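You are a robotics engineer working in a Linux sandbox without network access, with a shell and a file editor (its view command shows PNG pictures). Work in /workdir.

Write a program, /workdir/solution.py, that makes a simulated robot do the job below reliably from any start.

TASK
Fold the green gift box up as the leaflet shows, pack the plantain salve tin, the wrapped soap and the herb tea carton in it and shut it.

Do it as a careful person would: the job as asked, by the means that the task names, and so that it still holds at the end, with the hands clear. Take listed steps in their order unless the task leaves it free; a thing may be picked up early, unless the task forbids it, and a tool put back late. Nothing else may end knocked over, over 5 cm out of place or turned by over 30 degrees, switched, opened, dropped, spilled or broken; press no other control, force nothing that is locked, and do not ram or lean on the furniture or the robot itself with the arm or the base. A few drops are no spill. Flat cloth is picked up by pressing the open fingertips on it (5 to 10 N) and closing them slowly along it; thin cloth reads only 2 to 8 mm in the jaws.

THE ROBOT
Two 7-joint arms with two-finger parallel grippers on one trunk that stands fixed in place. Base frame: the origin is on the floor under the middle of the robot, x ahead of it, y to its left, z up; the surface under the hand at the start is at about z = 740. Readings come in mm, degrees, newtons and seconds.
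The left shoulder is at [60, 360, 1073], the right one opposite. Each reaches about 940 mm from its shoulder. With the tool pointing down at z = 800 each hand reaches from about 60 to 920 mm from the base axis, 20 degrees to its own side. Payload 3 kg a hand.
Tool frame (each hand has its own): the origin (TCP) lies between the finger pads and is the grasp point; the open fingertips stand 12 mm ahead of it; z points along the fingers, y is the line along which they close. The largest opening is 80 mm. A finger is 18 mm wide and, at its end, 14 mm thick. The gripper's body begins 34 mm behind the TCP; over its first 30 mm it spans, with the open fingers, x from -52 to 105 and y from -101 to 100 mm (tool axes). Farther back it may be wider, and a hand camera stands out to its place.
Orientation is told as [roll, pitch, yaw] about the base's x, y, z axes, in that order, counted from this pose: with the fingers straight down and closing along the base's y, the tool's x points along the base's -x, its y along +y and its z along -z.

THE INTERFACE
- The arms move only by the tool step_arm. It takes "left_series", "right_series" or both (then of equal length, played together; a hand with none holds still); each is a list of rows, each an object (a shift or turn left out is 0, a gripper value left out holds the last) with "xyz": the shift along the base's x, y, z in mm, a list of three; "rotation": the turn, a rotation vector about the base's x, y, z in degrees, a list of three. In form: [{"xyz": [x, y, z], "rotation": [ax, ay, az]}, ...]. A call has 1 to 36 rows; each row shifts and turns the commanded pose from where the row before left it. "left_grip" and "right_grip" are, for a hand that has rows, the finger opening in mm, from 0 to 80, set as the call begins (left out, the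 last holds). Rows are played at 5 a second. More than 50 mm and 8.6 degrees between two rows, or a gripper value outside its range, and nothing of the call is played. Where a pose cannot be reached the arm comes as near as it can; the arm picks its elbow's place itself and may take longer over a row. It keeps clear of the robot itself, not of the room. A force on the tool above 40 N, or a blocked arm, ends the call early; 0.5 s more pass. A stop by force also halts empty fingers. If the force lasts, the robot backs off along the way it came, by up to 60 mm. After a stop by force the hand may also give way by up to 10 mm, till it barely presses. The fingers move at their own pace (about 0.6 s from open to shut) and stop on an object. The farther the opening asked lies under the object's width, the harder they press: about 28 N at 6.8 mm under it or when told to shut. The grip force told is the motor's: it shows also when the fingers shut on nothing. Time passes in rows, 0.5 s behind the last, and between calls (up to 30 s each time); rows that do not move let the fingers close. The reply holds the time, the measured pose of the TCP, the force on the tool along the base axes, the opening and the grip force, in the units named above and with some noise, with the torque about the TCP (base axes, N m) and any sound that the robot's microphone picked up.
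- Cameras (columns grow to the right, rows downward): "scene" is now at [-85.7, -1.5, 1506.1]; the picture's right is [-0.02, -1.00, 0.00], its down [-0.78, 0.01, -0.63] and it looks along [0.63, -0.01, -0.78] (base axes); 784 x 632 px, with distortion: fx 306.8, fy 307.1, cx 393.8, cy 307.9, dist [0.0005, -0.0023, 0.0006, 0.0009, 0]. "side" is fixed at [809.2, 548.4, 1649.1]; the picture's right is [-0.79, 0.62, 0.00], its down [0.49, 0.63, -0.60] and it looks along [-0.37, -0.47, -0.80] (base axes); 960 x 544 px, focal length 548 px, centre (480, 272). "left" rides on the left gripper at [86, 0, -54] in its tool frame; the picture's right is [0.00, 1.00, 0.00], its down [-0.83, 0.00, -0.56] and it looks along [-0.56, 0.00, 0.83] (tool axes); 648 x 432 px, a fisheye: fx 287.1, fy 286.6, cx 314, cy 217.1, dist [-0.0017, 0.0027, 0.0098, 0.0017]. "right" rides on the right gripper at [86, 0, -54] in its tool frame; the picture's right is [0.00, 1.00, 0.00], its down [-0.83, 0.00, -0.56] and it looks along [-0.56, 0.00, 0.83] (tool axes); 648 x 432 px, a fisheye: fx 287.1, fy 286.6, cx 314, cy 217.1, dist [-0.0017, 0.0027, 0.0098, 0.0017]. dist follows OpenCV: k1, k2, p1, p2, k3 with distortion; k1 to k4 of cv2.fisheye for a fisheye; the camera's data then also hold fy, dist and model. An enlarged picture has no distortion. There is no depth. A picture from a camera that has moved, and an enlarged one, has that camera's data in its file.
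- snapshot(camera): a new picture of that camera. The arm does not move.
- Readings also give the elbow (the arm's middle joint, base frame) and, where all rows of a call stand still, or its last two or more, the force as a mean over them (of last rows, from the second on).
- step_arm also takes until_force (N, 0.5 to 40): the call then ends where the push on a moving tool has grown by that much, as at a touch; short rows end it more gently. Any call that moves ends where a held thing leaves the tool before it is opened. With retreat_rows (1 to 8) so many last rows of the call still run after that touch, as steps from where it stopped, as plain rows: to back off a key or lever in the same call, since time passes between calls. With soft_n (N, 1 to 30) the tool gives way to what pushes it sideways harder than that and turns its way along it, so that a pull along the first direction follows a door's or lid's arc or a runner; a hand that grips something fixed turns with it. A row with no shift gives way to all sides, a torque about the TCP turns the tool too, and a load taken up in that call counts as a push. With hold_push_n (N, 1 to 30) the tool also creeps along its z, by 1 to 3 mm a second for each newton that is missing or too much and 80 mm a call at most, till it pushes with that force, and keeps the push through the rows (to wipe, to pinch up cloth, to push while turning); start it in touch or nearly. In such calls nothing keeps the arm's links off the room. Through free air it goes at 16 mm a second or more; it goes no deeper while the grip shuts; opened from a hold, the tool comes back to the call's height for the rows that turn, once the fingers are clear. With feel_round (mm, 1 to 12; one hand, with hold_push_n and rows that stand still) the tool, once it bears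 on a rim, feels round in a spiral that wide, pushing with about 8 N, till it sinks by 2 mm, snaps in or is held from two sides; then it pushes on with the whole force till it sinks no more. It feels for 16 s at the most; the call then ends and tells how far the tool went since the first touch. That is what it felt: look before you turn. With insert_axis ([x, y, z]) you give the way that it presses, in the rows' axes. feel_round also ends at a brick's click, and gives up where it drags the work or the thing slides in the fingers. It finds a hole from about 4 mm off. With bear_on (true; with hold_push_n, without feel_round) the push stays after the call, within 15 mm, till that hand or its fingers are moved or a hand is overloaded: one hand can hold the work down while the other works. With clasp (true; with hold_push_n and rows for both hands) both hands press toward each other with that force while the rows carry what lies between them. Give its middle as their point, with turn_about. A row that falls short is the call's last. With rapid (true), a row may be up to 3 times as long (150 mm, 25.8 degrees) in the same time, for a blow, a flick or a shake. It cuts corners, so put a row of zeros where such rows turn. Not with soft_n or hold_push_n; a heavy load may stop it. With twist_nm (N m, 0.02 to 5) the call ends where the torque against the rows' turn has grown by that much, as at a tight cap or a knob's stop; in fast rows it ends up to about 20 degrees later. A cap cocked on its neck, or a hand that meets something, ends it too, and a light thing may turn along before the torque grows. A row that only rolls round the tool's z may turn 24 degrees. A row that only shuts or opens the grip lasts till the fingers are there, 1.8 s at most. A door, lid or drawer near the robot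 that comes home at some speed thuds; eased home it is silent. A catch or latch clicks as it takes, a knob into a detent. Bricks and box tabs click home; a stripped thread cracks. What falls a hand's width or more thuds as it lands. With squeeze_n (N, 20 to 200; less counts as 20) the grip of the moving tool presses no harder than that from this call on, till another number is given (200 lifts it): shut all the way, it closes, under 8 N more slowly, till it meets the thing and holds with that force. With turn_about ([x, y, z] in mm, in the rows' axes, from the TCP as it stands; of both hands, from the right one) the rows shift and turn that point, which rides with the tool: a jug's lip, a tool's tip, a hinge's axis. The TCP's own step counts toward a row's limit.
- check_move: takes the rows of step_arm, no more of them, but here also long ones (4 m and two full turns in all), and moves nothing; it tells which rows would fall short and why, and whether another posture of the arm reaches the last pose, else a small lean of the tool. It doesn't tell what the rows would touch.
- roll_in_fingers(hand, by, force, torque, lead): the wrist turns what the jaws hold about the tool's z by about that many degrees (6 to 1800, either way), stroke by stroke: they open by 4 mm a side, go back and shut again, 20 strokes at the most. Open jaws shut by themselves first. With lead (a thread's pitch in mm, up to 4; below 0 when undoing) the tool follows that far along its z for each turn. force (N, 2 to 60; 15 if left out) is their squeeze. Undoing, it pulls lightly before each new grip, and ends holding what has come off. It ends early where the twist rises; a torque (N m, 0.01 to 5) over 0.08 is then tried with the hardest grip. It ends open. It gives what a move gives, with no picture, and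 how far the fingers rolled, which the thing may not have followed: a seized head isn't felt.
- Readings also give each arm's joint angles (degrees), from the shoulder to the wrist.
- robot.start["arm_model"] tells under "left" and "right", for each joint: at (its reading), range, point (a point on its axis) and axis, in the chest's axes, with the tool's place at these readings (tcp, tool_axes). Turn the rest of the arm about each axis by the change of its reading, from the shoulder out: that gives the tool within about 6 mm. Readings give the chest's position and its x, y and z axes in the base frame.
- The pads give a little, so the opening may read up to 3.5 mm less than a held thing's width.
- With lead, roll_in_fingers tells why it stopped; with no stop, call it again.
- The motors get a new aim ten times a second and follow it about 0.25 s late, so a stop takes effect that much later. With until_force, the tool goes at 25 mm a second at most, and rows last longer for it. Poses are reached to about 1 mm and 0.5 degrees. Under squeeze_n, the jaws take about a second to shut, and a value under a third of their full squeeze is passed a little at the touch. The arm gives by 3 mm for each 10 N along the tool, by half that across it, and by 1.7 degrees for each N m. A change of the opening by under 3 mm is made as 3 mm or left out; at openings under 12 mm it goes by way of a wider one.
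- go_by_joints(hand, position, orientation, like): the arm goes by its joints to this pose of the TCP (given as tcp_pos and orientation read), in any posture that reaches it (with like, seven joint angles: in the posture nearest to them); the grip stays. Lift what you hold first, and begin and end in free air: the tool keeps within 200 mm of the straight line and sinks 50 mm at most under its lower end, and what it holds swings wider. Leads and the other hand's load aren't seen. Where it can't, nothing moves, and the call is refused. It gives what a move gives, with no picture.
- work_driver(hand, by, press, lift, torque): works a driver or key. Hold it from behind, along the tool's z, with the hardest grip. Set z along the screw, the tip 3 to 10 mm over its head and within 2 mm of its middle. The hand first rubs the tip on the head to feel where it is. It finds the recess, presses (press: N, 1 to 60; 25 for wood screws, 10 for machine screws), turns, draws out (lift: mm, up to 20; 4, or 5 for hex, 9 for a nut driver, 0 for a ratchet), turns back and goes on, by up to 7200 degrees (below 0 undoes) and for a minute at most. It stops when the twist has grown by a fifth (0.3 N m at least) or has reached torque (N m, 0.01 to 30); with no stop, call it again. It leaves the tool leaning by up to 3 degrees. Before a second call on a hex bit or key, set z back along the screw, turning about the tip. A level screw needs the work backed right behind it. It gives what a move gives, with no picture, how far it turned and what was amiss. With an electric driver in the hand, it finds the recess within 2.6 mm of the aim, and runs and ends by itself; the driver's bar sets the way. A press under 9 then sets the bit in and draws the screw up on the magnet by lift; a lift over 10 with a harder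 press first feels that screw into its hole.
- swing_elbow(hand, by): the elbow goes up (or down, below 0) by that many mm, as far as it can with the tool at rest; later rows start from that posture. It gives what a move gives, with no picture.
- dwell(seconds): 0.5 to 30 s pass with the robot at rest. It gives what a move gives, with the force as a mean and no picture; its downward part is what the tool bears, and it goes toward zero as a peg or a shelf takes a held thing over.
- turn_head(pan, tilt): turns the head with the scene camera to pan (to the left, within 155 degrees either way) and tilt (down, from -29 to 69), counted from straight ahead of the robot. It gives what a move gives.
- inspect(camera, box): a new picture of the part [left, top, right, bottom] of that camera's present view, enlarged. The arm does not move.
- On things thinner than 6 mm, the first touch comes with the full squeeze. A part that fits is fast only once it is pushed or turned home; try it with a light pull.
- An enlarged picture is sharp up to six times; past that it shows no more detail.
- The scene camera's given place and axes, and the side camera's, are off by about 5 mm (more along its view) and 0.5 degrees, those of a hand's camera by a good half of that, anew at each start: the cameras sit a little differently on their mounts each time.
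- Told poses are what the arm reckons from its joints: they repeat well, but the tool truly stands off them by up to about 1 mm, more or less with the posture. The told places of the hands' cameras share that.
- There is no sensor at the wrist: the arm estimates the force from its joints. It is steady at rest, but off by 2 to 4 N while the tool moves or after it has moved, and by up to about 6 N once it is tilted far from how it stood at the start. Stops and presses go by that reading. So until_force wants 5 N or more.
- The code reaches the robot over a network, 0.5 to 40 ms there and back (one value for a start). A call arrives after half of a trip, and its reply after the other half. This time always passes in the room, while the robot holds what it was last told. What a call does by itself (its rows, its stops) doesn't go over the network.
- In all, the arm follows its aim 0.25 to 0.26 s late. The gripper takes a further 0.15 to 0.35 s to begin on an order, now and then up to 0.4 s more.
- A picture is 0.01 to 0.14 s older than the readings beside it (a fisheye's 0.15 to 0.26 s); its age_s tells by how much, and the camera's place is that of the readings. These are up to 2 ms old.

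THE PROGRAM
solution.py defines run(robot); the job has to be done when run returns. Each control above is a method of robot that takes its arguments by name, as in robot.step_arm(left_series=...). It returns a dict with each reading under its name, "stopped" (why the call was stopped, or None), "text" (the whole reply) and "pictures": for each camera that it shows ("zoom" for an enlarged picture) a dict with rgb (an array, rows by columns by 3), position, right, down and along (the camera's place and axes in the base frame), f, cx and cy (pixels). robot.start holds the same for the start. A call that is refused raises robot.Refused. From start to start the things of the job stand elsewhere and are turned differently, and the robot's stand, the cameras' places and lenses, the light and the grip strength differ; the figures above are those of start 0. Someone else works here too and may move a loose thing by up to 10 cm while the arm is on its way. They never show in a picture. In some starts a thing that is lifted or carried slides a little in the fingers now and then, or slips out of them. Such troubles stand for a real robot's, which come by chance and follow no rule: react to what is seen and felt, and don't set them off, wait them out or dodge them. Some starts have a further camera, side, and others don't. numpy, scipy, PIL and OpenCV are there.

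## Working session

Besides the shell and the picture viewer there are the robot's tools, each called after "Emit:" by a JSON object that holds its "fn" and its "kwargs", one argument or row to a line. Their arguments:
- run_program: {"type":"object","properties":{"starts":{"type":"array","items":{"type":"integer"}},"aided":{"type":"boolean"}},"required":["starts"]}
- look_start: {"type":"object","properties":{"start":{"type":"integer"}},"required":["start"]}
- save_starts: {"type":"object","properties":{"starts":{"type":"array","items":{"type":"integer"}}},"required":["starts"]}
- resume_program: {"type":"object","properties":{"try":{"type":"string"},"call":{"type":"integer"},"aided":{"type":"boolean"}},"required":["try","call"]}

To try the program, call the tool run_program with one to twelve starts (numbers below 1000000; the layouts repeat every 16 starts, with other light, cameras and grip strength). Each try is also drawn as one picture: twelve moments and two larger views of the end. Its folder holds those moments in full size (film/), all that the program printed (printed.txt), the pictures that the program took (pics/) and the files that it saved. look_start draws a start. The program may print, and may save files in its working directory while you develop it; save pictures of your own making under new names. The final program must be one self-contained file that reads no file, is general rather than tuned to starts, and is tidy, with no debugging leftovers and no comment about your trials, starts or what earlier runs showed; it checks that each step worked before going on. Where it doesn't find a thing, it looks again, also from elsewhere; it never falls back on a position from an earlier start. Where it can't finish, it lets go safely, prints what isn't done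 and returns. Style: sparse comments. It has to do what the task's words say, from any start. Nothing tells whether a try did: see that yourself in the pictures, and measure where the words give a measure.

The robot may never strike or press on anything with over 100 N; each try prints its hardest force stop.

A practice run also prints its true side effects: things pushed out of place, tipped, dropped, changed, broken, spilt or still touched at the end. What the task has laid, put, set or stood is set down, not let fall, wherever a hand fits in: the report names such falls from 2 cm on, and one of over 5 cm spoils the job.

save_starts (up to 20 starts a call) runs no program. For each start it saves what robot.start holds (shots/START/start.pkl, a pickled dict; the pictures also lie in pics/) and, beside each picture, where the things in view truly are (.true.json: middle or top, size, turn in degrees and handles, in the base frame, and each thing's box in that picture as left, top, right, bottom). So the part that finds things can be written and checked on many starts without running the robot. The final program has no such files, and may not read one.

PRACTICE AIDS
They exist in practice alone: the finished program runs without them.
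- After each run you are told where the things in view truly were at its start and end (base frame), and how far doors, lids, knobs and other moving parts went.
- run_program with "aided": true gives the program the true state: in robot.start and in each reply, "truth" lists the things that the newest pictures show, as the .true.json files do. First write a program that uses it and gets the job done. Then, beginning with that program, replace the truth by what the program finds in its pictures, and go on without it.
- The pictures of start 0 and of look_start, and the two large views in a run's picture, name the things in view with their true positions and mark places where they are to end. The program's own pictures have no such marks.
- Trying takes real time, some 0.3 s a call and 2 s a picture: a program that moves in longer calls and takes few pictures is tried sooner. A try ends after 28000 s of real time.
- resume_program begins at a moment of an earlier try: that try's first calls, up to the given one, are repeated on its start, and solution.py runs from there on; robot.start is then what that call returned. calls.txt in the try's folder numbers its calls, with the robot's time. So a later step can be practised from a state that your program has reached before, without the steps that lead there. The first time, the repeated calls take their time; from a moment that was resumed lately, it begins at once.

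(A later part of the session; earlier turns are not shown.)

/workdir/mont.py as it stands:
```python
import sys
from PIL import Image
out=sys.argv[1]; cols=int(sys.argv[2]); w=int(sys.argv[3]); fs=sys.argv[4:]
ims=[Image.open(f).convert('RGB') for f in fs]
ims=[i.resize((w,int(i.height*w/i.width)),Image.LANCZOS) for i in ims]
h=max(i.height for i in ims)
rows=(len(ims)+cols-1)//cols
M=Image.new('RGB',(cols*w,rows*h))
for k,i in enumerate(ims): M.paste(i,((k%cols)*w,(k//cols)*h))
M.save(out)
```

```bash
cd /workdir && ls && cat dev.sh z.sh c.sh && wc -l src/*
```

```text
__pycache__
c.sh
chk.py
dev.sh
exp.py
geo.py
keep
kin.py
lib.py
mk.sh
mont.py
ortho.py
pics
runs
shots
solution.py
src
start0
summ.py
t1.py
t2.py
v
z.sh
# notes
Box frame: X long side (right +), Y toward lid, origin base centre, truth yaw -90 = lid away from robot. card ~3 thick, hinge z~741.4
hinges: front/back Y=+-52.4 (57 high); ears X=+-90 (46 long); outer X=+-93.2; top 150.2; inner 157.1 (56 long + tabs)
lid hinge Y=109.5; wings X=+-82; tuck hinge Y=211 (50 long). inside 142x78 at Y+4
tin d53x18, soap 70x44x18 (purple), carton 76x42x19 (yellow). leaflet 420 wide behind the blank
leaflet order: front+back walls, ears, outer walls, roll inner walls (tabs click), wings+tuck, lid
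gripper = Franka hand; camera cube at tool x +75..105; black box at x -30..-52, z -45..-88
dev: lib.py + exp.py -> ./mk.sh lib.py exp.py -> solution.py ; mont.py out cols w files
#!/bin/bash
cd /workdir; cat src/[a-x]_*.py src/y_dev.py ${1:-exp.py} > solution.py; python3 -m py_compile solution.py
#!/bin/bash
# z.sh run cols width sed-range
cd /workdir; python3 mont.py v/a.png $2 $3 $(ls runs/$1*/pics/*zoom.png | sed -n "${4:-1,\$p}")
#!/bin/bash
cd /workdir; cut -c1-40 runs/$1*/calls.txt | tail -${2:-12} | awk '{printf "%s:%s:%s ",$1,$2,substr($4,1,3)}'
  111 src/a_model.py
  104 src/b_arms.py
  151 src/d_job.py
   72 src/y_dev.py
  438 total
```

```bash
cd /workdir && cat src/a_model.py src/b_arms.py
```

```text
"""Folds a roll-end gift box from its flat blank, packs three things in it and shuts it.

Box axes: X along the front wall, Y toward the lid, Z up, origin on the table under the middle of the floor.
Lengths are in mm, angles in degrees.
"""
import cv2
import numpy as np
from scipy.optimize import least_squares
from scipy.spatial.transform import Rotation

TABLE_Z = 740.0
CARD = 3.0
AXES = {'x': (1, 0, 0), 'y': (0, 1, 0), 'z': (0, 0, 1)}
HAND = {-1: 'left', 1: 'right'}


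def vec(*v):
    return np.array(v, float).ravel()


def unit(v):
    return v / np.linalg.norm(v, axis=-1, keepdims=True)


def sin(a):
    return np.sin(np.radians(a))


def cos(a):
    return np.cos(np.radians(a))


def wrap(a, period=360):
    return (a + period / 2) % period - period / 2


def rot(axis, a):
    x, y, z = AXES[axis] if isinstance(axis, str) else axis
    k = np.array([[0, -z, y], [z, 0, -x], [-y, x, 0]], float)
    return np.eye(3) + sin(a) * k + (1 - cos(a)) * k @ k


def mirrored(half):
    return half + [(-x, y) for x, y in half[::-1]]


def make_panels():
    """name: (parent, point on the crease, axis of the fold, outline in the flat blank)"""
    notch = [(10.5 * cos(a), -108.6 + 10.5 * sin(a)) for a in (75, 45, 20, 0)]
    corner = [(55.5 + 22 * cos(a), 239 + 22 * sin(a)) for a in (0, 22.5, 45, 67.5, 90)]
    ear = [(90, 55.5), (133.5, 55.5), (138, 59.6), (138, 90.9), (113.2, 105.5), (90, 107)]
    inner = [(157.1, 49.4), (211, 46.4), (211, 37), (214, 35), (214, 19), (211, 17)]
    wing = [(82, 112), (92, 114), (102, 119), (112, 128), (122, 141), (130, 154.5), (130, 187), (82, 204)]
    panels = {
        'floor': (None, (0, 0), (0, 0), mirrored([(90, -52.4), (93.2, -52.4), (93.2, 52.4), (90, 52.4)])),
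        'front': ('floor', (0, -52.4), (-1, 0), mirrored(notch + [(90, -108.6), (90, -52.4)])),
        'back': ('floor', (0, 52.4), (1, 0), mirrored([(90, 52.4), (90, 109.5), (82, 109.5)])),
        'lid': ('back', (0, 109.5), (1, 0), mirrored([(82, 109.5), (82, 211)])),
        'tuck': ('lid', (0, 211), (1, 0), mirrored([(77.5, 211)] + corner)),
    }
    for s in HAND:
        def side(points, t=1):
            return [(s * x, t * y) for x, y in points]
        panels['front ear', s] = ('front', (90 * s, 0), (0, -s), side(ear, -1))
        panels['back ear', s] = ('back', (90 * s, 0), (0, -s), side(ear))
        panels['wing', s] = ('lid', (82 * s, 0), (0, -s), side(wing))
        panels['outer', s] = ('floor', (93.2 * s, 0), (0, -s),
                              side([(93.2, -53.5), (150.2, -53.5), (150.2, 53.5), (93.2, 53.5)]))
        panels['top', s] = (('outer', s), (150.2 * s, 0), (0, -s),
                            side([(150.2, -49.7), (157.1, -49.4), (157.1, 49.4), (150.2, 49.7)]))
        panels['inner', s] = (('top', s), (157.1 * s, 0), (0, -s), side(inner) + side(inner[::-1], -1))
    return panels


PANELS = make_panels()


class Box:
    """Where the box stands and how far each crease is folded."""

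    def __init__(self, x, y, yaw, folds=None):
        self.x, self.y, self.yaw = x, y, yaw
        self.folds = dict(folds or dict.fromkeys(PANELS, 0.0))

    def but(self, folds):
        return Box(self.x, self.y, self.yaw, {**self.folds, **folds})

    @property
    def axes(self):
        return rot('z', self.yaw)

    def world(self, p):
        return np.asarray(p, float) @ self.axes.T + (self.x, self.y, TABLE_Z)

    def local(self, p):
        return (np.asarray(p, float) - (self.x, self.y, TABLE_Z)) @ self.axes

    def frames(self):
        """For each panel, the turn and shift from the flat blank to box axes."""
        out = {None: (np.eye(3), np.zeros(3))}
        for name, (parent, point, axis, _) in PANELS.items():
            turn, shift = out[parent]
            fold, hinge = rot((*axis, 0), self.folds[name]), vec(*point, CARD / 2)
            out[name] = turn @ fold, shift + turn @ (hinge - fold @ hinge)
        return out

    def on(self, name, x, y, z=0.0):
        """A point of the flat blank, carried along by its panel, in box axes; z = 0 is the outer face."""
        turn, shift = self.frames()[name]
        return turn @ vec(x, y, z) + shift


TIP = 12.0
DOWN = np.diag([-1.0, 1.0, -1.0])


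class Trouble(Exception):
    """A step did not work out."""


def stance(spin=0, right=0, front=0):
    """A hand's axes in box axes. Unspun it closes along X with its camera in front; it leans right and to the front."""
    return rot('x', front) @ rot('y', right) @ rot('z', 90 + spin) @ DOWN


def from_side(s, lean):
    """Reaching in from side s, closing along Y, camera on top."""
    return stance(-90 * s, lean * s)


def camera_out(s, lean=0):
    """Upright on side s, closing along Y, camera away from the box."""
    return stance(90 * s, lean * s)


class Arms:
    """Moves the fingertips through poses, each a point and a matrix of tool axes in the base frame."""

    def __init__(self, robot):
        self.robot, self.reply = robot, robot.start
        self.aim = {s: self.pose(s) for s in HAND}

    def pose(self, s):
        axes = Rotation.from_euler('xyz', self.reply[HAND[s] + '_orientation'], degrees=True).as_matrix() @ DOWN
        return vec(self.reply[HAND[s] + '_tcp_pos']) + TIP * axes[:, 2], axes

    def force(self, s):
        return vec(self.reply[HAND[s] + '_ft_force'])

    def opening(self, s):
        return self.reply[HAND[s] + '_grip_width']

    def wait(self, seconds):
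        self.reply = self.robot.dwell(seconds=seconds)

    @staticmethod
    def split(s, axes):
        """Lean (a rotation vector) and spin, the spin within the range of that hand's wrist."""
        lean = Rotation.align_vectors([axes[:, 2]], [(0, 0, -1)])[0]
        flat = lean.as_matrix().T @ axes @ DOWN
        return vec(*lean.as_rotvec(degrees=True), wrap(np.degrees(np.arctan2(flat[1, 0], flat[0, 0])) - 50 * s) + 50 * s)

    def between(self, s, a, b, n):
        u, v = self.split(s, a[1]), self.split(s, b[1])
        for t in np.arange(1, n + 1) / n:
            w = u + t * (v - u)
            yield a[0] + t * (b[0] - a[0]), Rotation.from_rotvec(w[:3], degrees=True).as_matrix() @ rot('z', w[3]) @ DOWN

    def move(self, ways, step=40, grip=None, **options):
        """ways: for each hand a list of poses, passed in step with the other's. Returns why it stopped, if it did."""
        tracks = {s: [self.aim[s]] for s in ways}
        for i in range(max(map(len, ways.values()))):
            legs = {s: (tracks[s][-1], way[min(i, len(way) - 1)]) for s, way in ways.items()}
            n = max(max(np.linalg.norm(b[0] - a[0]) / step, np.linalg.norm(self.split(s, b[1]) - self.split(s, a[1])) / 8)
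                    for s, (a, b) in legs.items())
            for s, (a, b) in legs.items():
                tracks[s] += self.between(s, a, b, max(1, int(np.ceil(n - 1e-6))))
        self.heard = ''
        for i in range(0, len(next(iter(tracks.values()))) - 1, 36):
            call = {HAND[s] + '_grip': float(width) for s, width in (grip or {}).items()}
            for s, track in tracks.items():
                part = track[i:i + 37]
                call[HAND[s] + '_series'] = [
                    {'xyz': (q - p - TIP * (b - a)[:, 2]).tolist(),
                     'rotation': Rotation.from_matrix(b @ a.T).as_rotvec(degrees=True).tolist()}
                    for (p, a), (q, b) in zip(part, part[1:])]
            self.reply = self.robot.step_arm(**call, **options)
            self.heard += self.reply['text']
            short = [s for s in ways if HAND[s] + ' hand out of reach' in self.reply['text']]
            for s, track in tracks.items():
                self.aim[s] = self.pose(s) if self.reply['stopped'] or s in short else track[i:i + 37][-1]
            if self.reply['stopped'] or short:
                return self.reply['stopped'] or 'out of reach'
        return None

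    def go(self, ways, step=40, grip=None, **options):
        stopped = self.move(ways, step, grip, **options)
        if stopped:
            raise Trouble(f'a move was cut short: {stopped}')

    def set_grip(self, s, width, rows=5, **options):
        self.go({s: [self.aim[s]] * rows}, grip={s: width}, **options)

    def shifted(self, s, *shift):
        return self.aim[s][0] + vec(*shift), self.aim[s][1]

    def bear(self, s, force):
        """Leaves the hand pressing along its fingers until it is moved again."""
        self.go({s: [self.aim[s]] * 7}, hold_push_n=force, bear_on=True)

    def lift_off(self, s, height):
        self.go({s: [self.shifted(s, 0, 0, dz) for dz in (5, 10, 15, height, height)]})
        point, axes = self.aim[s]
        self.aim[s] = point + axes[:, 2] * ((self.pose(s)[0] - point) @ axes[:, 2]), axes
```

```bash
cd /workdir && cat src/d_job.py src/y_dev.py; cat chk.py
```

```text
def touching(point, normal, axes, opening=0.0):
    """Where the fingertips have to be so that they touch a face at this point when they push along the normal."""
    corners = np.array([(x, y * (opening / 2 + 14.5), z) for x, z in ((-9, -3), (-6, 0), (6, 0), (9, -3))
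                        for y in (-1, 1)]) @ axes.T
    return point - normal * (corners @ normal).max()


def sweep(a, b, step=5):
    return np.linspace(a, b, int(abs(b - a) / step) + 2)


class Folding:
    """The strokes that fold the box."""

    def at(self, point, axes):
        return self.box.world(point), self.box.axes @ axes

    def here(self, s):
        return self.box.local(self.arms.aim[s][0])

    def offset(self, s, *shift):
        return self.arms.shifted(s, self.box.axes @ vec(*shift))

    def press(self, s, x, y, axes, opening, force=22):
        rest = touching(vec(x, y, CARD), vec(0, 0, -1), axes, opening)
        self.arms.go({s: [self.at(rest + (0, 0, 80), axes), self.at(rest + (0, 0, 10), axes)]}, grip={s: opening})
        self.arms.go({s: [self.at(rest - (0, 0, 1), axes)]}, 4)
        self.arms.bear(s, force)
        self.note('press', s)

    def fold_front(self):
        axes = stance(0, 0, 50)
        self.arms.go({-1: [self.at((-60, 0, 160), stance(-180, 0, -25))], 1: [self.at((60, -170, 100), axes)]}, grip={-1: 80, 1: 0})
        self.press(-1, 15, 3, stance(-180, 0, -25), 80, 28)

        def under(a):
            return self.at(self.box.but({'front': a}).on('front', 28, -99.4) + axes @ (7.5, 0, 1.5), axes)
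        self.arms.go({1: [self.at((28, -150, -20), axes), under(-25)]}, 25)
        self.arms.go({1: [under(a) for a in sweep(-25, 142)]}, 6)
        self.arms.wait(8)
        self.note('front held', 1, (0, -50, 20))
        self.arms.go({1: [under(a) for a in sweep(142, 62, 10)]}, 10)
        self.arms.go({1: [self.offset(1, 0, -30, 40)]})
        self.arms.lift_off(-1, 100)
        self.note('front', 1, (0, -50, 20))

    def grip_front(self, s, x=50, lean=0):
        axes = camera_out(s, lean)
        spot = self.box.on('front', s * x, -52.4 - 32, CARD / 2)
        self.arms.go({s: [self.at(spot + (0, 0, 60), axes), self.at(spot, axes)]}, 25, grip={s: 36})
        self.arms.set_grip(s, 0)
        self.note('grip front', s)

    def fold_back(self):
        axes = rot('z', 14) @ from_side(1, 84)

        def behind(a):
            state = self.box.but({'back': a, 'lid': 6})
            return self.at(touching(state.on('lid', 90, 162), state.frames()['lid'][0][:, 2], axes), axes)
        self.arms.go({1: [self.at((200, 150, 90), axes)]}, grip={1: 0})
        if self.arms.opening(-1) > 10:
            self.grip_front(-1, 30)
        held, hinge = self.here(-1), vec(0, -52.4, 0)

        def tipped(a, z):
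            return self.at(hinge + rot('x', a) @ (held - hinge) + (0, 4, z), rot('x', a) @ camera_out(-1))
        self.arms.go({-1: [tipped(18, 3), tipped(36, 5), tipped(36, 120)]}, 20)
        self.arms.go({1: [self.at((160, 150, 62), axes), self.at((91, 145, 62), axes)]}, 25)
        self.arms.go({-1: [tipped(36, 30), tipped(18, 10), tipped(0, 1)]}, 20)
        self.arms.set_grip(-1, 50)
        self.arms.go({-1: [self.offset(-1, 0, 0, 70)]})
        self.press(-1, -30, -3, stance(), 80)
        self.see()
        self.arms.go({1: [behind(a) for a in sweep(42, 82)]}, 12)
        self.arms.wait(4)
        self.arms.go({1: [behind(a) for a in sweep(82, 33, 10)]}, 25)
        self.arms.lift_off(-1, 90)
        self.hold_flap(-1)
        self.arms.go({1: [behind(a) for a in sweep(33, 144)]}, 12)
        self.arms.wait(8)
        self.note('back held', 1, (50, 0, 50), 110)
        self.arms.go({1: [behind(a) for a in sweep(144, 65, 10)]}, 25)
        self.arms.go({1: [self.offset(1, 80, 0, 0)]})
        self.see()

    def hold_flap(self, s):
        self.press(s, 188 * s, 0, camera_out(s, 8), 68, 28)

    def hold_floor(self, s):
        self.press(s, 50 * s, -2, stance(), 56)

    def stand_by(self, s, axes):
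        self.arms.go({s: [self.at((250 * s, -40, 150), axes)]})

    def fold_ears(self, s):
        axes, low = from_side(s, 45), 11

        def round_crease(t, a, aside, r=38):
            return self.at((s * (94.5 + r * cos(a) + 1.5 * sin(a)), t * (55.5 - r * sin(a) + aside), low), axes)
        self.arms.go({s: [self.at((190 * s, 40, 70), axes)]}, grip={s: 40})
        self.arms.go({s: [self.at((155 * s, 42, low + 3), axes), round_crease(1, -10, -20)]}, 20)
        self.arms.go({s: [round_crease(1, a, -20) for a in sweep(-10, 72, 10)]}, 7)
        self.arms.go({s: [self.at((160 * s, 0, low + 3), axes)]}, 20)
        self.arms.go({s: [self.at((160 * s, -78, low + 3), axes), round_crease(-1, -12, 14.5)]}, 20, grip={s: 0})
        self.arms.go({s: [round_crease(-1, a, 14.5) for a in sweep(-12, 72, 10)]}, 7)
        self.arms.go({s: [self.at((155 * s, -30, low + 3), axes)]}, 20)
        self.arms.go({s: [self.at((150 * s, 0, low), axes)] * 3}, grip={s: 50})
        self.arms.go({s: [self.at((86 * s, 0, low), axes)]}, 6)
        self.arms.wait(6)
        self.note('ears in', s, (80 * s, 0, 30), 80)
        self.arms.go({s: [self.at((160 * s, 0, low + 3), axes), self.at((190 * s, 0, 90), axes)]}, 25)

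    def roll_side(self, s):
        gap, inner = 44, ('inner', s)

        def pushing(up, over, gap=gap):
            state = self.box.but({('outer', s): up, ('top', s): over / 2, inner: over / 2})
            x, _, z = state.on(inner, 197 * s, 0)
            lean = np.interp(up, (45, 85), (50, 0))
            x += s * (gap / 2 + np.interp(over, (80, 100), (14.5, 0)))
            return self.at((x, -10 - lean * 0.4, z - 7 * sin(lean)), stance(0, 0, lean))
        low = stance(0, 0, 50)
        self.arms.go({s: [self.at((222 * s, -100, 70), low)]}, grip={s: gap})
        self.grip_front(-s, 55)
        held, hinge = self.here(-s), vec(0, -52.4, 0)

        def tipped(a, z):
            return self.at(hinge + rot('x', a) @ vec(held[0], 0, held[2]) + (0, 0, z), rot('x', a) @ camera_out(-s))
        self.arms.go({-s: [tipped(14, 2), tipped(28, 4), tipped(28, 48)]}, 20)
        self.note('lifted', -s, (120 * s, 0, 50), 110)
        self.arms.go({s: [self.at((222 * s, -80, 12), low), self.at((222 * s, -30, 12), low)]}, 20)
        self.arms.go({-s: [tipped(28, 6), tipped(14, 2), tipped(0, 0), tipped(0, -2)]}, 15)
        self.note('down', -s, (120 * s, 0, 30), 110)
        for a, b in ((15, 45), (45, 65), (65, 90)):
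            self.arms.go({s: [pushing(a, 0) for a in sweep(a, b)]}, 10)
            self.note(f'up {b}', s, (90 * s, 0, 50), 100)
        for a, b in ((0, 45), (45, 90), (90, 125)):
            self.arms.go({s: [pushing(90, a) for a in sweep(a, b, 6)]}, 6)
            self.note(f'over {b}', s, (80 * s, 0, 50), 90)
        for a, g in ((140, 34), (155, 25), (170, 17)):
            z = self.box.local(pushing(90, a)[0])[2]
            self.arms.go({s: [self.at(((95.5 - g / 2) * s, -10, z), stance())] * 3}, 5, grip={s: g})
            self.note(f'over {a}', s, (80 * s, 0, 30), 80)
        self.arms.set_grip(-s, 30)
        self.arms.go({s: [self.at((90 * s, -10, 18), stance())] * 6}, 5, grip={s: 0})
        self.note('pinched', s, (80 * s, 0, 30), 80)
        self.arms.set_grip(s, 50)
        self.arms.go({s: [self.offset(s, 0, 0, 70)]})
        self.note('free', s, (80 * s, 0, 30), 80)


np.set_printoptions(precision=1, suppress=True, linewidth=200)
NAMES = {'front wall': 'front', 'back wall': 'back', 'lid': 'lid', 'tuck flap': 'tuck'}
for _s, _h in HAND.items():
    NAMES.update({f'{_h} front ear': ('front ear', _s), f'{_h} back ear': ('back ear', _s), f'{_h} lid wing': ('wing', _s),
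                  f'{_h} outer wall': ('outer', _s), f'{_h} wall top': ('top', _s), f'{_h} inner wall': ('inner', _s)})


def short(n):
    return n if isinstance(n, str) else {'front ear': 'fe', 'back ear': 'be'}.get(n[0], n[0]) + 'LR'[n[1] > 0]


class Dev(Folding):
    def __init__(self, robot, box=None):
        self.robot, self.arms, self.box = robot, Arms(robot), box
        self.cams = {}
        self.cam = 'side'

    def peek(self, P, size, cam):
        if cam not in self.cams or cam in ('left', 'right'):
            self.cams[cam] = self.robot.snapshot(camera=cam)['pictures'][cam]
        p = self.cams[cam]
        d = vec(P) - p['position']; z = d @ p['along']
        u, v = p['cx'] + p['f'] * (d @ p['right']) / z, p['cy'] + p['f'] * (d @ p['down']) / z
        H, W = p['rgb'].shape[:2]; h = size * p['f'] / z * .75; w = h * W / H
        r = self.robot.inspect(camera=cam, box=[int(max(0, u - w)), int(max(0, v - h)), int(min(W, u + w)), int(min(H, v + h))])
        return r.get('truth') or []

    def note(self, what, s=None, at=None, size=130, cam=None):
        t = f"[{self.arms.reply['time_s']:.0f}] {what}:"
        if s:
            t += f" {HAND[s][0]} p{self.box.local(self.arms.pose(s)[0])} e{(self.arms.pose(s)[0] - self.arms.aim[s][0]) @ self.box.axes} F{self.arms.force(s) @ self.box.axes} g{self.arms.opening(s)}"
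        if at is not None:
            self.truth = self.peek(self.box.world(at), size, cam or self.cam)
            self.seen = {NAMES[x['name'][15:]]: x['now'] for x in self.truth if 'now' in x}
            t += ' ' + ' '.join(f'{short(n)}={a:.0f}' for n, a in self.seen.items() if abs(a) > .7)
            for x in self.truth:
                if x['name'] == 'green gift box':
                    t += f" box{self.box.local(x['centre'])} yaw{x['yaw'] - self.box.yaw:.1f} tilt{x['tilt']}"
        extra = [l for l in getattr(self.arms, 'heard', '').split('\n') if l and not l.startswith(('left_', 'right_', 'left joints', 'right joints', 'time_s', 'chest', 'head'))]
        self.arms.heard = ''
        print(t, *extra)

    def see(self, *a, **k):
        things = {}
        for cam in ('scene', 'side'):
            try:
                things.update({x['name']: x for x in self.peek(self.box.world((0, 20, 60)), 240, cam)})
            except self.robot.Refused:
                pass
        mid = {'front': (0, -80.7), 'back': (0, 81), 'lid': (0, 160.3), 'tuck': (0, 236), 'front ear': (112.7, -79.6), 'back ear': (112.7, 79.6),
               'wing': (102.8, 160.3), 'outer': (121.7, 0), 'top': (153.6, 0), 'inner': (185, 0)}
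        parts = {NAMES[n[15:]]: x for n, x in things.items() if 'now' in x}
        folds = {**self.box.folds, **{n: x['now'] for n, x in parts.items()}}
        free = [n for n in PANELS if n not in parts and n != 'floor']

        def make(v):
            return Box(*v[:3], {**folds, **dict(zip(free, v[3:]))})

        def res(v):
            b = make(v); r = [(v - v0) * .005]
            for n, x in parts.items():
                m = mid[n] if isinstance(n, str) else (mid[n[0]][0] * n[1], mid[n[0]][1])
                r.append(b.world(b.on(n, *m, 1.5)) - x['centre'])
            if 'green gift box' in things:
                r.append(v[:2] - things['green gift box']['centre'][:2])
            return np.concatenate(r)
        v0 = vec(self.box.x, self.box.y, self.box.yaw, *[folds[n] for n in free])
        fit = least_squares(res, v0)
        self.box = b = make(fit.x); self.things = things
        print(f'  see Box({b.x:.1f},{b.y:.1f},{b.yaw:.1f})', ' '.join(f"{short(n)}{'~' if n in free else '='}{a:.0f}" for n, a in b.folds.items() if abs(a) > 1.5), 'res %.1f' % abs(fit.fun).max())

import sys; sys.path.insert(0,'/workdir/src')
from a_model import *
from scipy.spatial import cKDTree
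np.set_printoptions(precision=1,suppress=True,linewidth=200)
R0=np.diag([-1.,1.,-1.]); RB=rot('z',90)@R0
def hboxes(g):
    h=g/2
    B={'body':((-18,18),(-101,101),(-100,-34)),'hub':((-31,31),(-45,45),(-100,-60)),'link':((-40,40),(-40,40),(-260,-105)),
       'cam':((76,113),(-21,21),(-85,-47)),'stalk':((31,80),(-8,8),(-105,-75)),'black':((-52,-29),(-21,21),(-82,-40))}
    for s in(-1,1):
        B['tip%d'%s]=((-9,9),tuple(sorted((s*h,s*(h+14.5)))),(-6,12))
        B['mid%d'%s]=((-9,9),tuple(sorted((s*h,s*(h+20)))),(-20,-12))
        B['root%d'%s]=((-10,10),tuple(sorted((s*h,s*(h+26.5)))),(-34,-24))
    return B
def surf(b,d=4):
    ax=[np.linspace(lo,hi,int((hi-lo)/d)+2) for lo,hi in b]
    G=np.stack(np.meshgrid(*ax,indexing='ij'),-1); m=np.ones(G.shape[:3],bool); m[1:-1,1:-1,1:-1]=0
    return G[m]
def hpts(tip,R,g): return {k:(surf(b)-[0,0,12])@R.T+tip for k,b in hboxes(g).items()}
def pdist(P,poly):
    a=np.array(poly,float); b=np.roll(a,-1,0); d=b-a; r=P[:,None,:2]-a
    t=np.clip((r*d).sum(-1)/((d*d).sum(-1)+1e-9),0,1); e=np.linalg.norm(r-t[...,None]*d,axis=-1).min(1)
    c=((a[:,1]>P[:,None,1])!=(b[:,1]>P[:,None,1]))&(r[...,0]<d[:,0]*r[...,1]/(d[:,1]+1e-12))
    e[c.sum(1)%2==1]=0
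    return np.hypot(e,np.maximum(0,abs(P[:,2]-1.5)-1.5))
def clear(tip,R,g,folds,lim=8,skip=('tip',)):
    fr=Box(0,0,0).but(folds).frames(); out={}
    for k,P in hpts(np.array(tip,float),R,g).items():
        if P[:,2].min()<lim: out[k,'table']=round(P[:,2].min())
        if k.startswith(skip): continue
        for n,(_,_,_,poly) in PANELS.items():
            T,t=fr[n]; d=pdist((P-t)@T,poly).min()
            if d<lim: out[k,n]=round(d)
    return ' '.join(f'{a}/{b if isinstance(b,str) else b[0]+str(b[1])}:{v}' for (a,b),v in out.items())
def hh(a,b):
    A=hpts(np.array(a[0],float),*a[1:]);B=hpts(np.array(b[0],float),*b[1:])
    return min((round(cKDTree(P).query(Q)[0].min()),k,l) for k,P in A.items() for l,Q in B.items())
def side(s,lean): return rot('y',s*lean)@rot('z',-90*s)@RB
```

```bash
cd /workdir && cat exp.py; cat runs/025*/printed.txt | cut -c1-260; ./c.sh 025 60; ls runs/025*/pics | head -40; ./z.sh 025 3 520 '4,12'
```

```text
def run(robot):
    j=Dev(robot,Box(560.5,-18.4,-86.5).but({'front':80,'back':78})); A=j.arms; j.cam='scene'
    j.stand_by(-1,stance()); j.stand_by(-1,from_side(-1,45)); j.stand_by(1,stance())
    j.hold_floor(1)
    j.fold_ears(-1)
    A.lift_off(1,90); j.stand_by(1,stance()); j.stand_by(-1,camera_out(-1)); j.see()
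    j.roll_side(1)
[152] press: r p[50.  -0.9  2.9] e[-0.   1.1  0.9] F[ 4.3 -8.4 22. ] g55.5
[174] ears in: l p[-87.2   0.4  10.6] e[-1.2  0.4 -0.4] F[-1.9 -0.9 -0.7] g50.0 feL=126 beL=126 feR=69 beR=68 front=83 back=80 box[-0.4  0.5  1. ] yaw0.5 tilt0
  see Box(560.2,-17.8,-86.3) front~80 back~77 feL=73 beL=74 feR=69 res 1.0
[194] grip front: l p[-53.9 -57.8  33.4] e[1.1 0.  0.4] F[ 0.5 -1.6  2.7] g3.0
[195] lifted: l p[-55.  -67.8  76.9] e[-0.   0.1 -0.3] F[-0.2  1.  -0.2] g3.0 feL=73 front=61 beL=74 feR=69 back=75 box[-1.8 -0.1 47. ] yaw0.3 tilt2
[199] down: l p[-54.3 -51.   34.1] e[0.7 1.4 3.1] F[-1.  -0.5  6.7] g3.0 feL=73 front=88 innerR=7 topR=9 beL=74 outerR=13 feR=69 back=74 box[-2.5  4.   2. ] yaw1.3 tilt0
[202] up 45: r p[205.2 -29.9  68.8] e[1.  0.1 0.3] F[ 2.8  1.8 -5.3] g43.7 feL=73 front=86 innerR=13 topR=35 outerL=1 beL=74 outerR=21 feR=71 back=74 beR=68 box[-1.4  5.9  4. ] yaw1.3 tilt1
[204] up 65: r p[175.4 -20.5  93.2] e[ 0.5 -0.5  1.2] F[ 0.9  1.1 -2.1] g43.7 feL=73 front=90 innerR=-1 outerL=1 beL=74 topR=28 feR=69 outerR=4 beR=68 back=74 box[-0.7  0.8  1. ] yaw-0.7 tilt0
[206] up 90: r p[131.4 -10.1 106.3] e[ 0.2 -0.1  1. ] F[ 0.4 -0.2 -0.8] g43.7 feL=73 front=90 outerL=1 wingR=1 feR=69 beL=74 beR=68 innerR=-1 topR=28 outerR=4 box[-0.7  0.8  1. ] yaw-0.7 tilt0
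[208] over 45: r p[100.3 -10.3  95. ] e[ 0.4 -0.3  0.9] F[ 0.1 -0.2  0.5] g43.7 feL=73 front=90 feR=69 beR=68 wingR=1 outerL=1 beL=74 outerR=4 topR=28 innerR=-1 box[-0.7  0.8  1. ] yaw-0.7 tilt0
[211] over 90: r p[79.6 -9.7 66. ] e[1.9 0.3 1.1] F[ 6.7 -0.   3.4] g43.7 feL=73 feR=69 front=90 beR=68 outerR=4 outerL=1 wingR=1 topR=28 beL=74 innerR=-1 back=74 box[-1.7  0.9  2. ] yaw0.3 tilt0
[213] over 125: r p[76.8 -8.1 47.1] e[1.3 1.9 7.1] F[ 4.9  3.1 15.6] g43.7 feR=66 feL=73 front=91 beR=68 outerR=4 topR=28 outerL=1 beL=74 wingR=1 innerR=-1 back=74 box[-3.7  1.   2. ] yaw0.3 tilt0
[214] over 140: r p[78.  -6.7 45.7] e[-0.5  3.3 14.4] F[ 3.   4.5 30.9] g33.3 feR=71 feL=73 beR=68 front=93 topR=28 beL=74 wingR=1 innerR=-1 back=74 box[-3.8 -1.   1. ] yaw1.3 tilt0
Traceback (most recent call last):
  File "solution.py", line 445, in run
    j.roll_side(1)
    ~~~~~~~~~~~^^^
  File "solution.py", line 358, in roll_side
    self.arms.go({s: [self.at(((95.5 - g / 2) * s, -10, z), stance())] * 3}, 5, grip={s: g})
    ~~~~~~~~~~~~^^^^^^^^^^^^^^^^^^^^^^^^^^^^^^^^^^^^^^^^^^^^^^^^^^^^^^^^^^^^^^^^^^^^^^^^^^^^
  File "solution.py", line 199, in go
    raise Trouble(f'a move was cut short: {stopped}')
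<run_path>.Trouble: a move was cut short: stopped in row 3 (right hand): the force on the tool passed its limit at 45 N (the readings are from after the stop); the commanded pose is now the measured one
65:122.9:ins 66:124.1:ste 67:125.2:ste 68:125.2:ins 69:127.5:ste 70:127.5:ins 71:128.5:ste 72:135.0:dwe 73:135.0:ins 74:136.9:ste 75:136.9:ins 76:138.7:ste 77:140.4:ste 78:143.5:ste 79:146.6:ste 80:148.9:ste 81:150.0:ste 82:151.9:ste 83:153.3:ste 84:155.0:ste 85:157.5:ste 86:158.8:ste 87:160.5:ste 88:163.0:ste 89:164.1:ste 90:165.2:ste 91:167.9:ste 92:174.4:dwe 93:174.5:sna 94:174.5:ins 95:176.6:ste 96:178.3:ste 97:180.0:ste 98:185.3:ste 99:185.3:ins 100:185.4:sna 101:185.4:ins 102:188.4:ste 103:191.3:ste 104:193.5:ste 105:195.4:ste 106:195.4:ins 107:197.3:ste 108:199.4:ste 109:199.5:ins 110:201.8:ste 111:201.8:ins 112:203.7:ste 113:203.7:ins 114:205.6:ste 115:205.6:ins 116:208.0:ste 117:208.0:ins 118:210.7:ste 119:210.7:ins 120:212.8:ste 121:212.8:ins 122:214.2:ste 123:214.2:ins 124:215.2:ste 120_scene.json
120_scene.png
121_zoom.json
121_zoom.png
127_zoom.json
127_zoom.png
128_side.json
128_side.png
129_zoom.json
129_zoom.png
135_zoom.json
135_zoom.png
138_zoom.json
138_zoom.png
140_zoom.json
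140_zoom.png
142_zoom.json
142_zoom.png
144_zoom.json
144_zoom.png
147_zoom.json
147_zoom.png
149_zoom.json
149_zoom.png
151_zoom.json
151_zoom.png
153_zoom.json
153_zoom.pngsed: -e expression #1, char 4: missing command
Traceback (most recent call last):
  File "/workdir/mont.py", line 6, in <module>
    h=max(i.height for i in ims)
ValueError: max() iterable argument is empty
```

View /workdir/v/a.png

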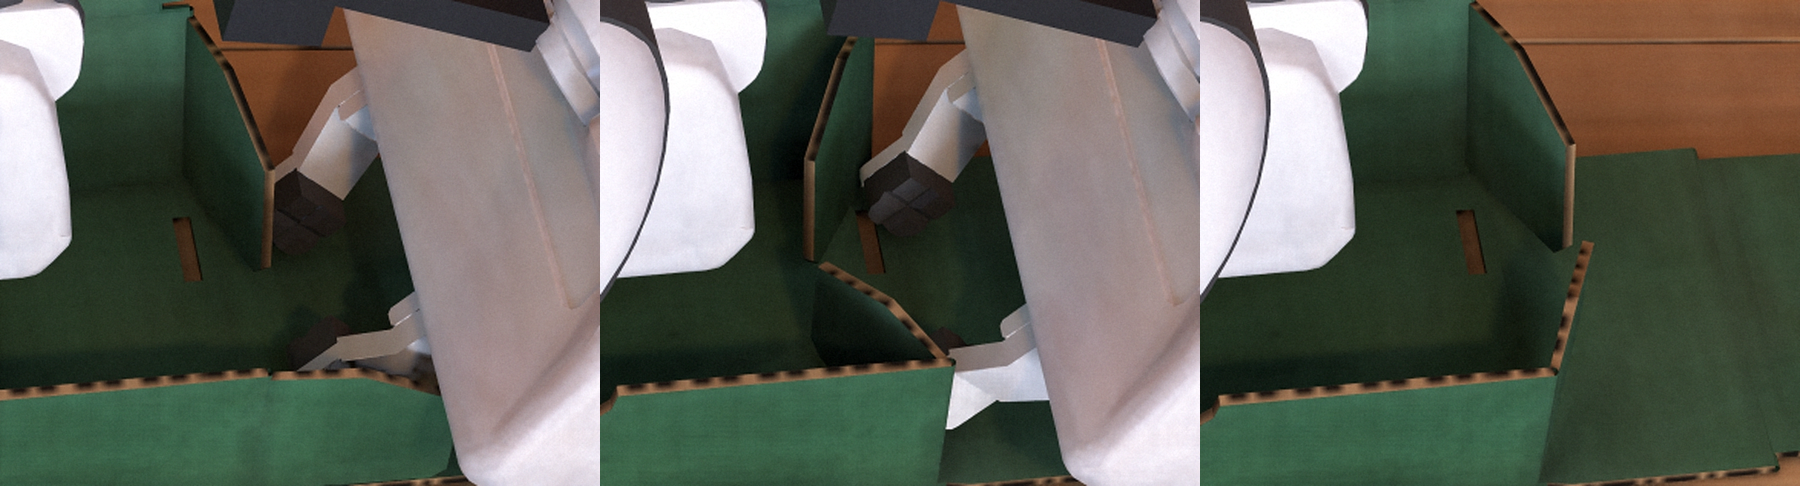

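View /workdir/v/leaf.png

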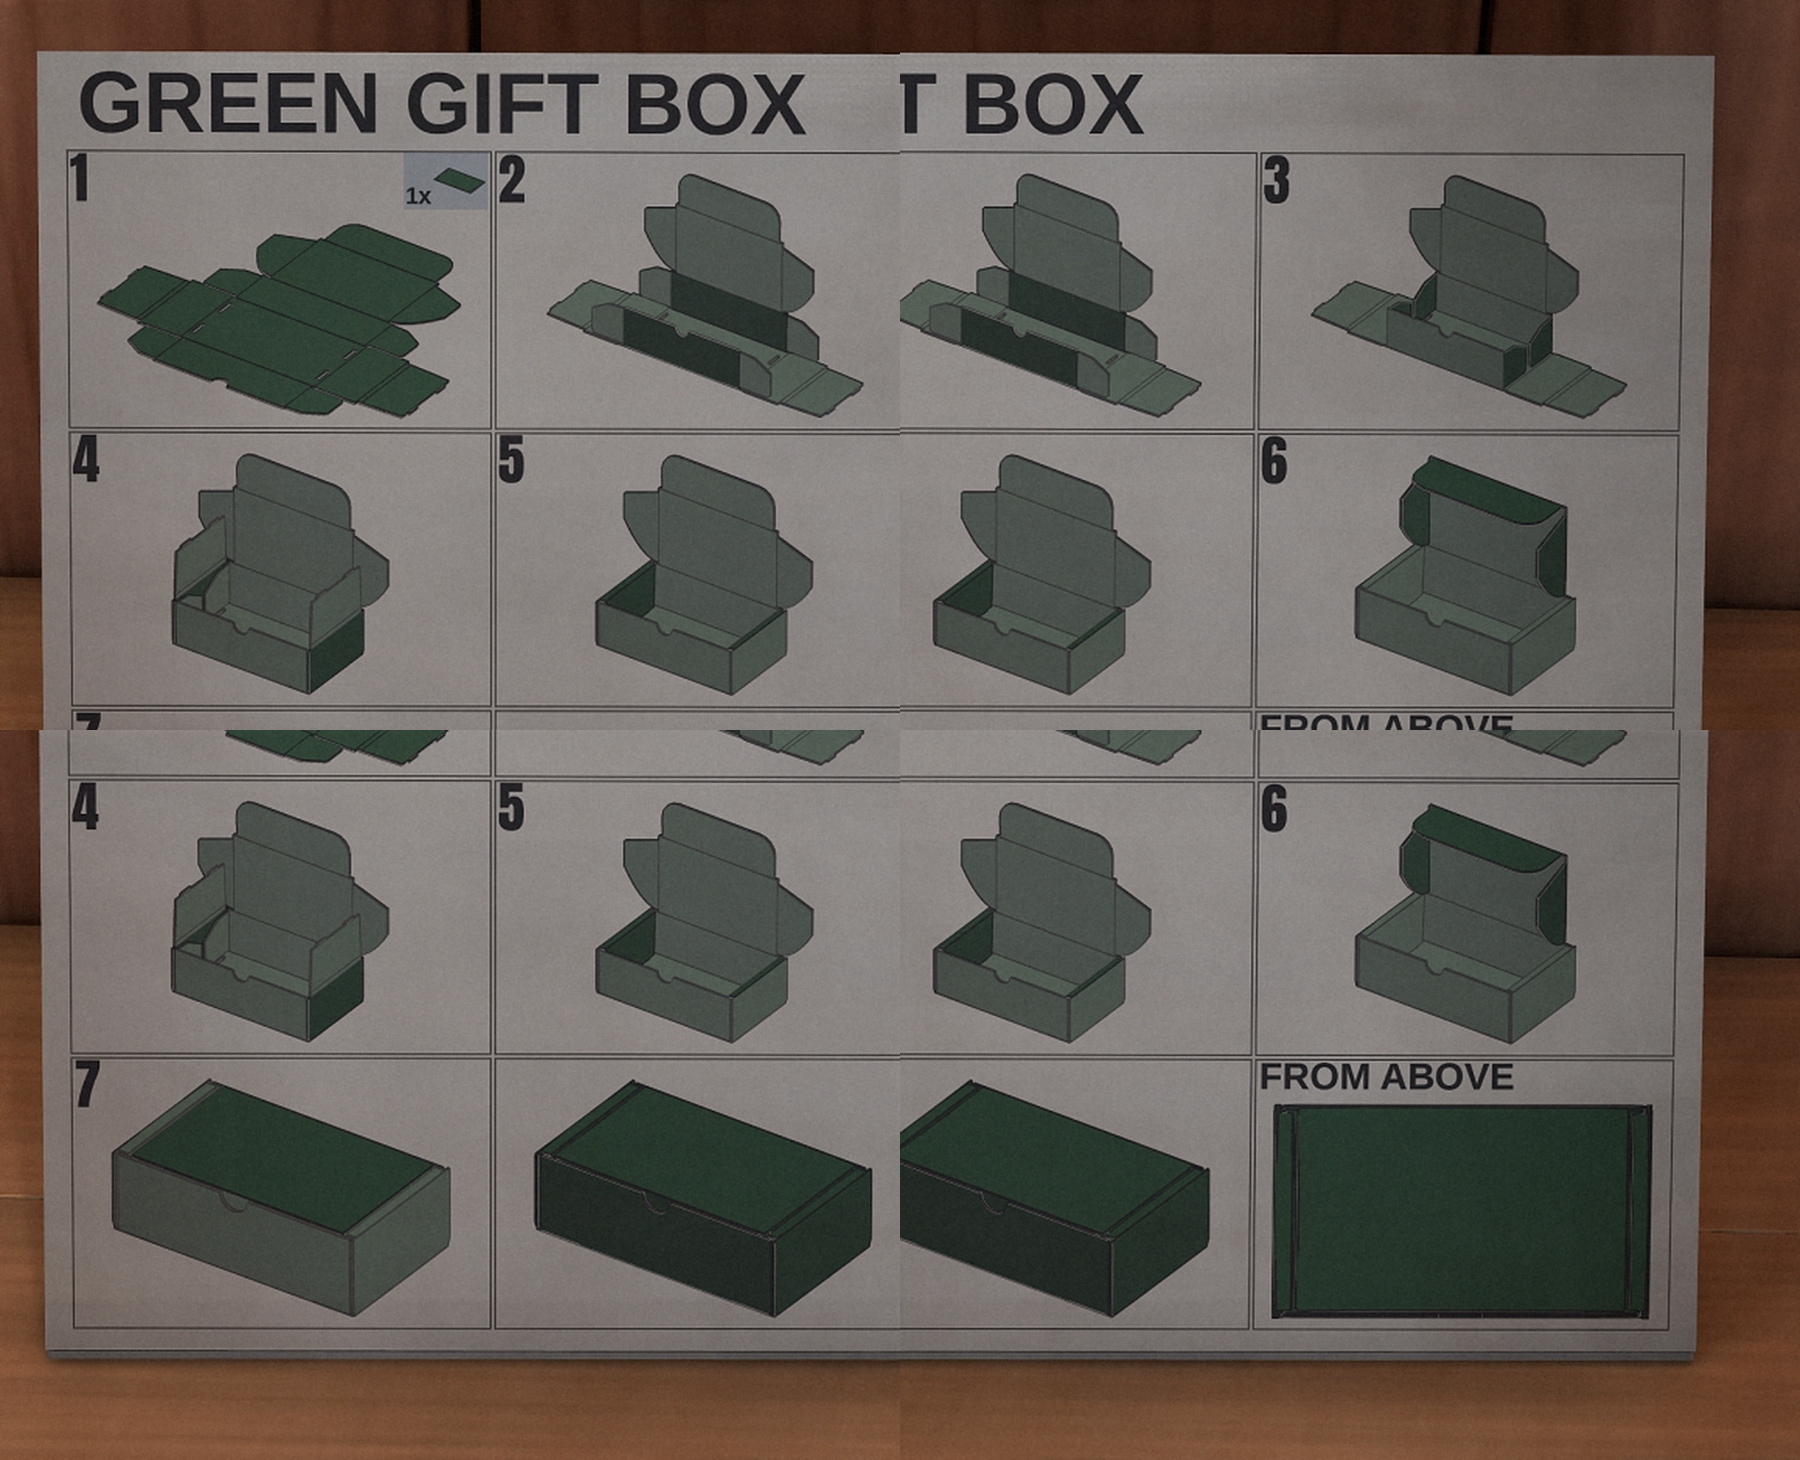

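```bash
cd /workdir && ./z.sh 025 3 600 '2p;4,8p'
```

```text
(no output)
```

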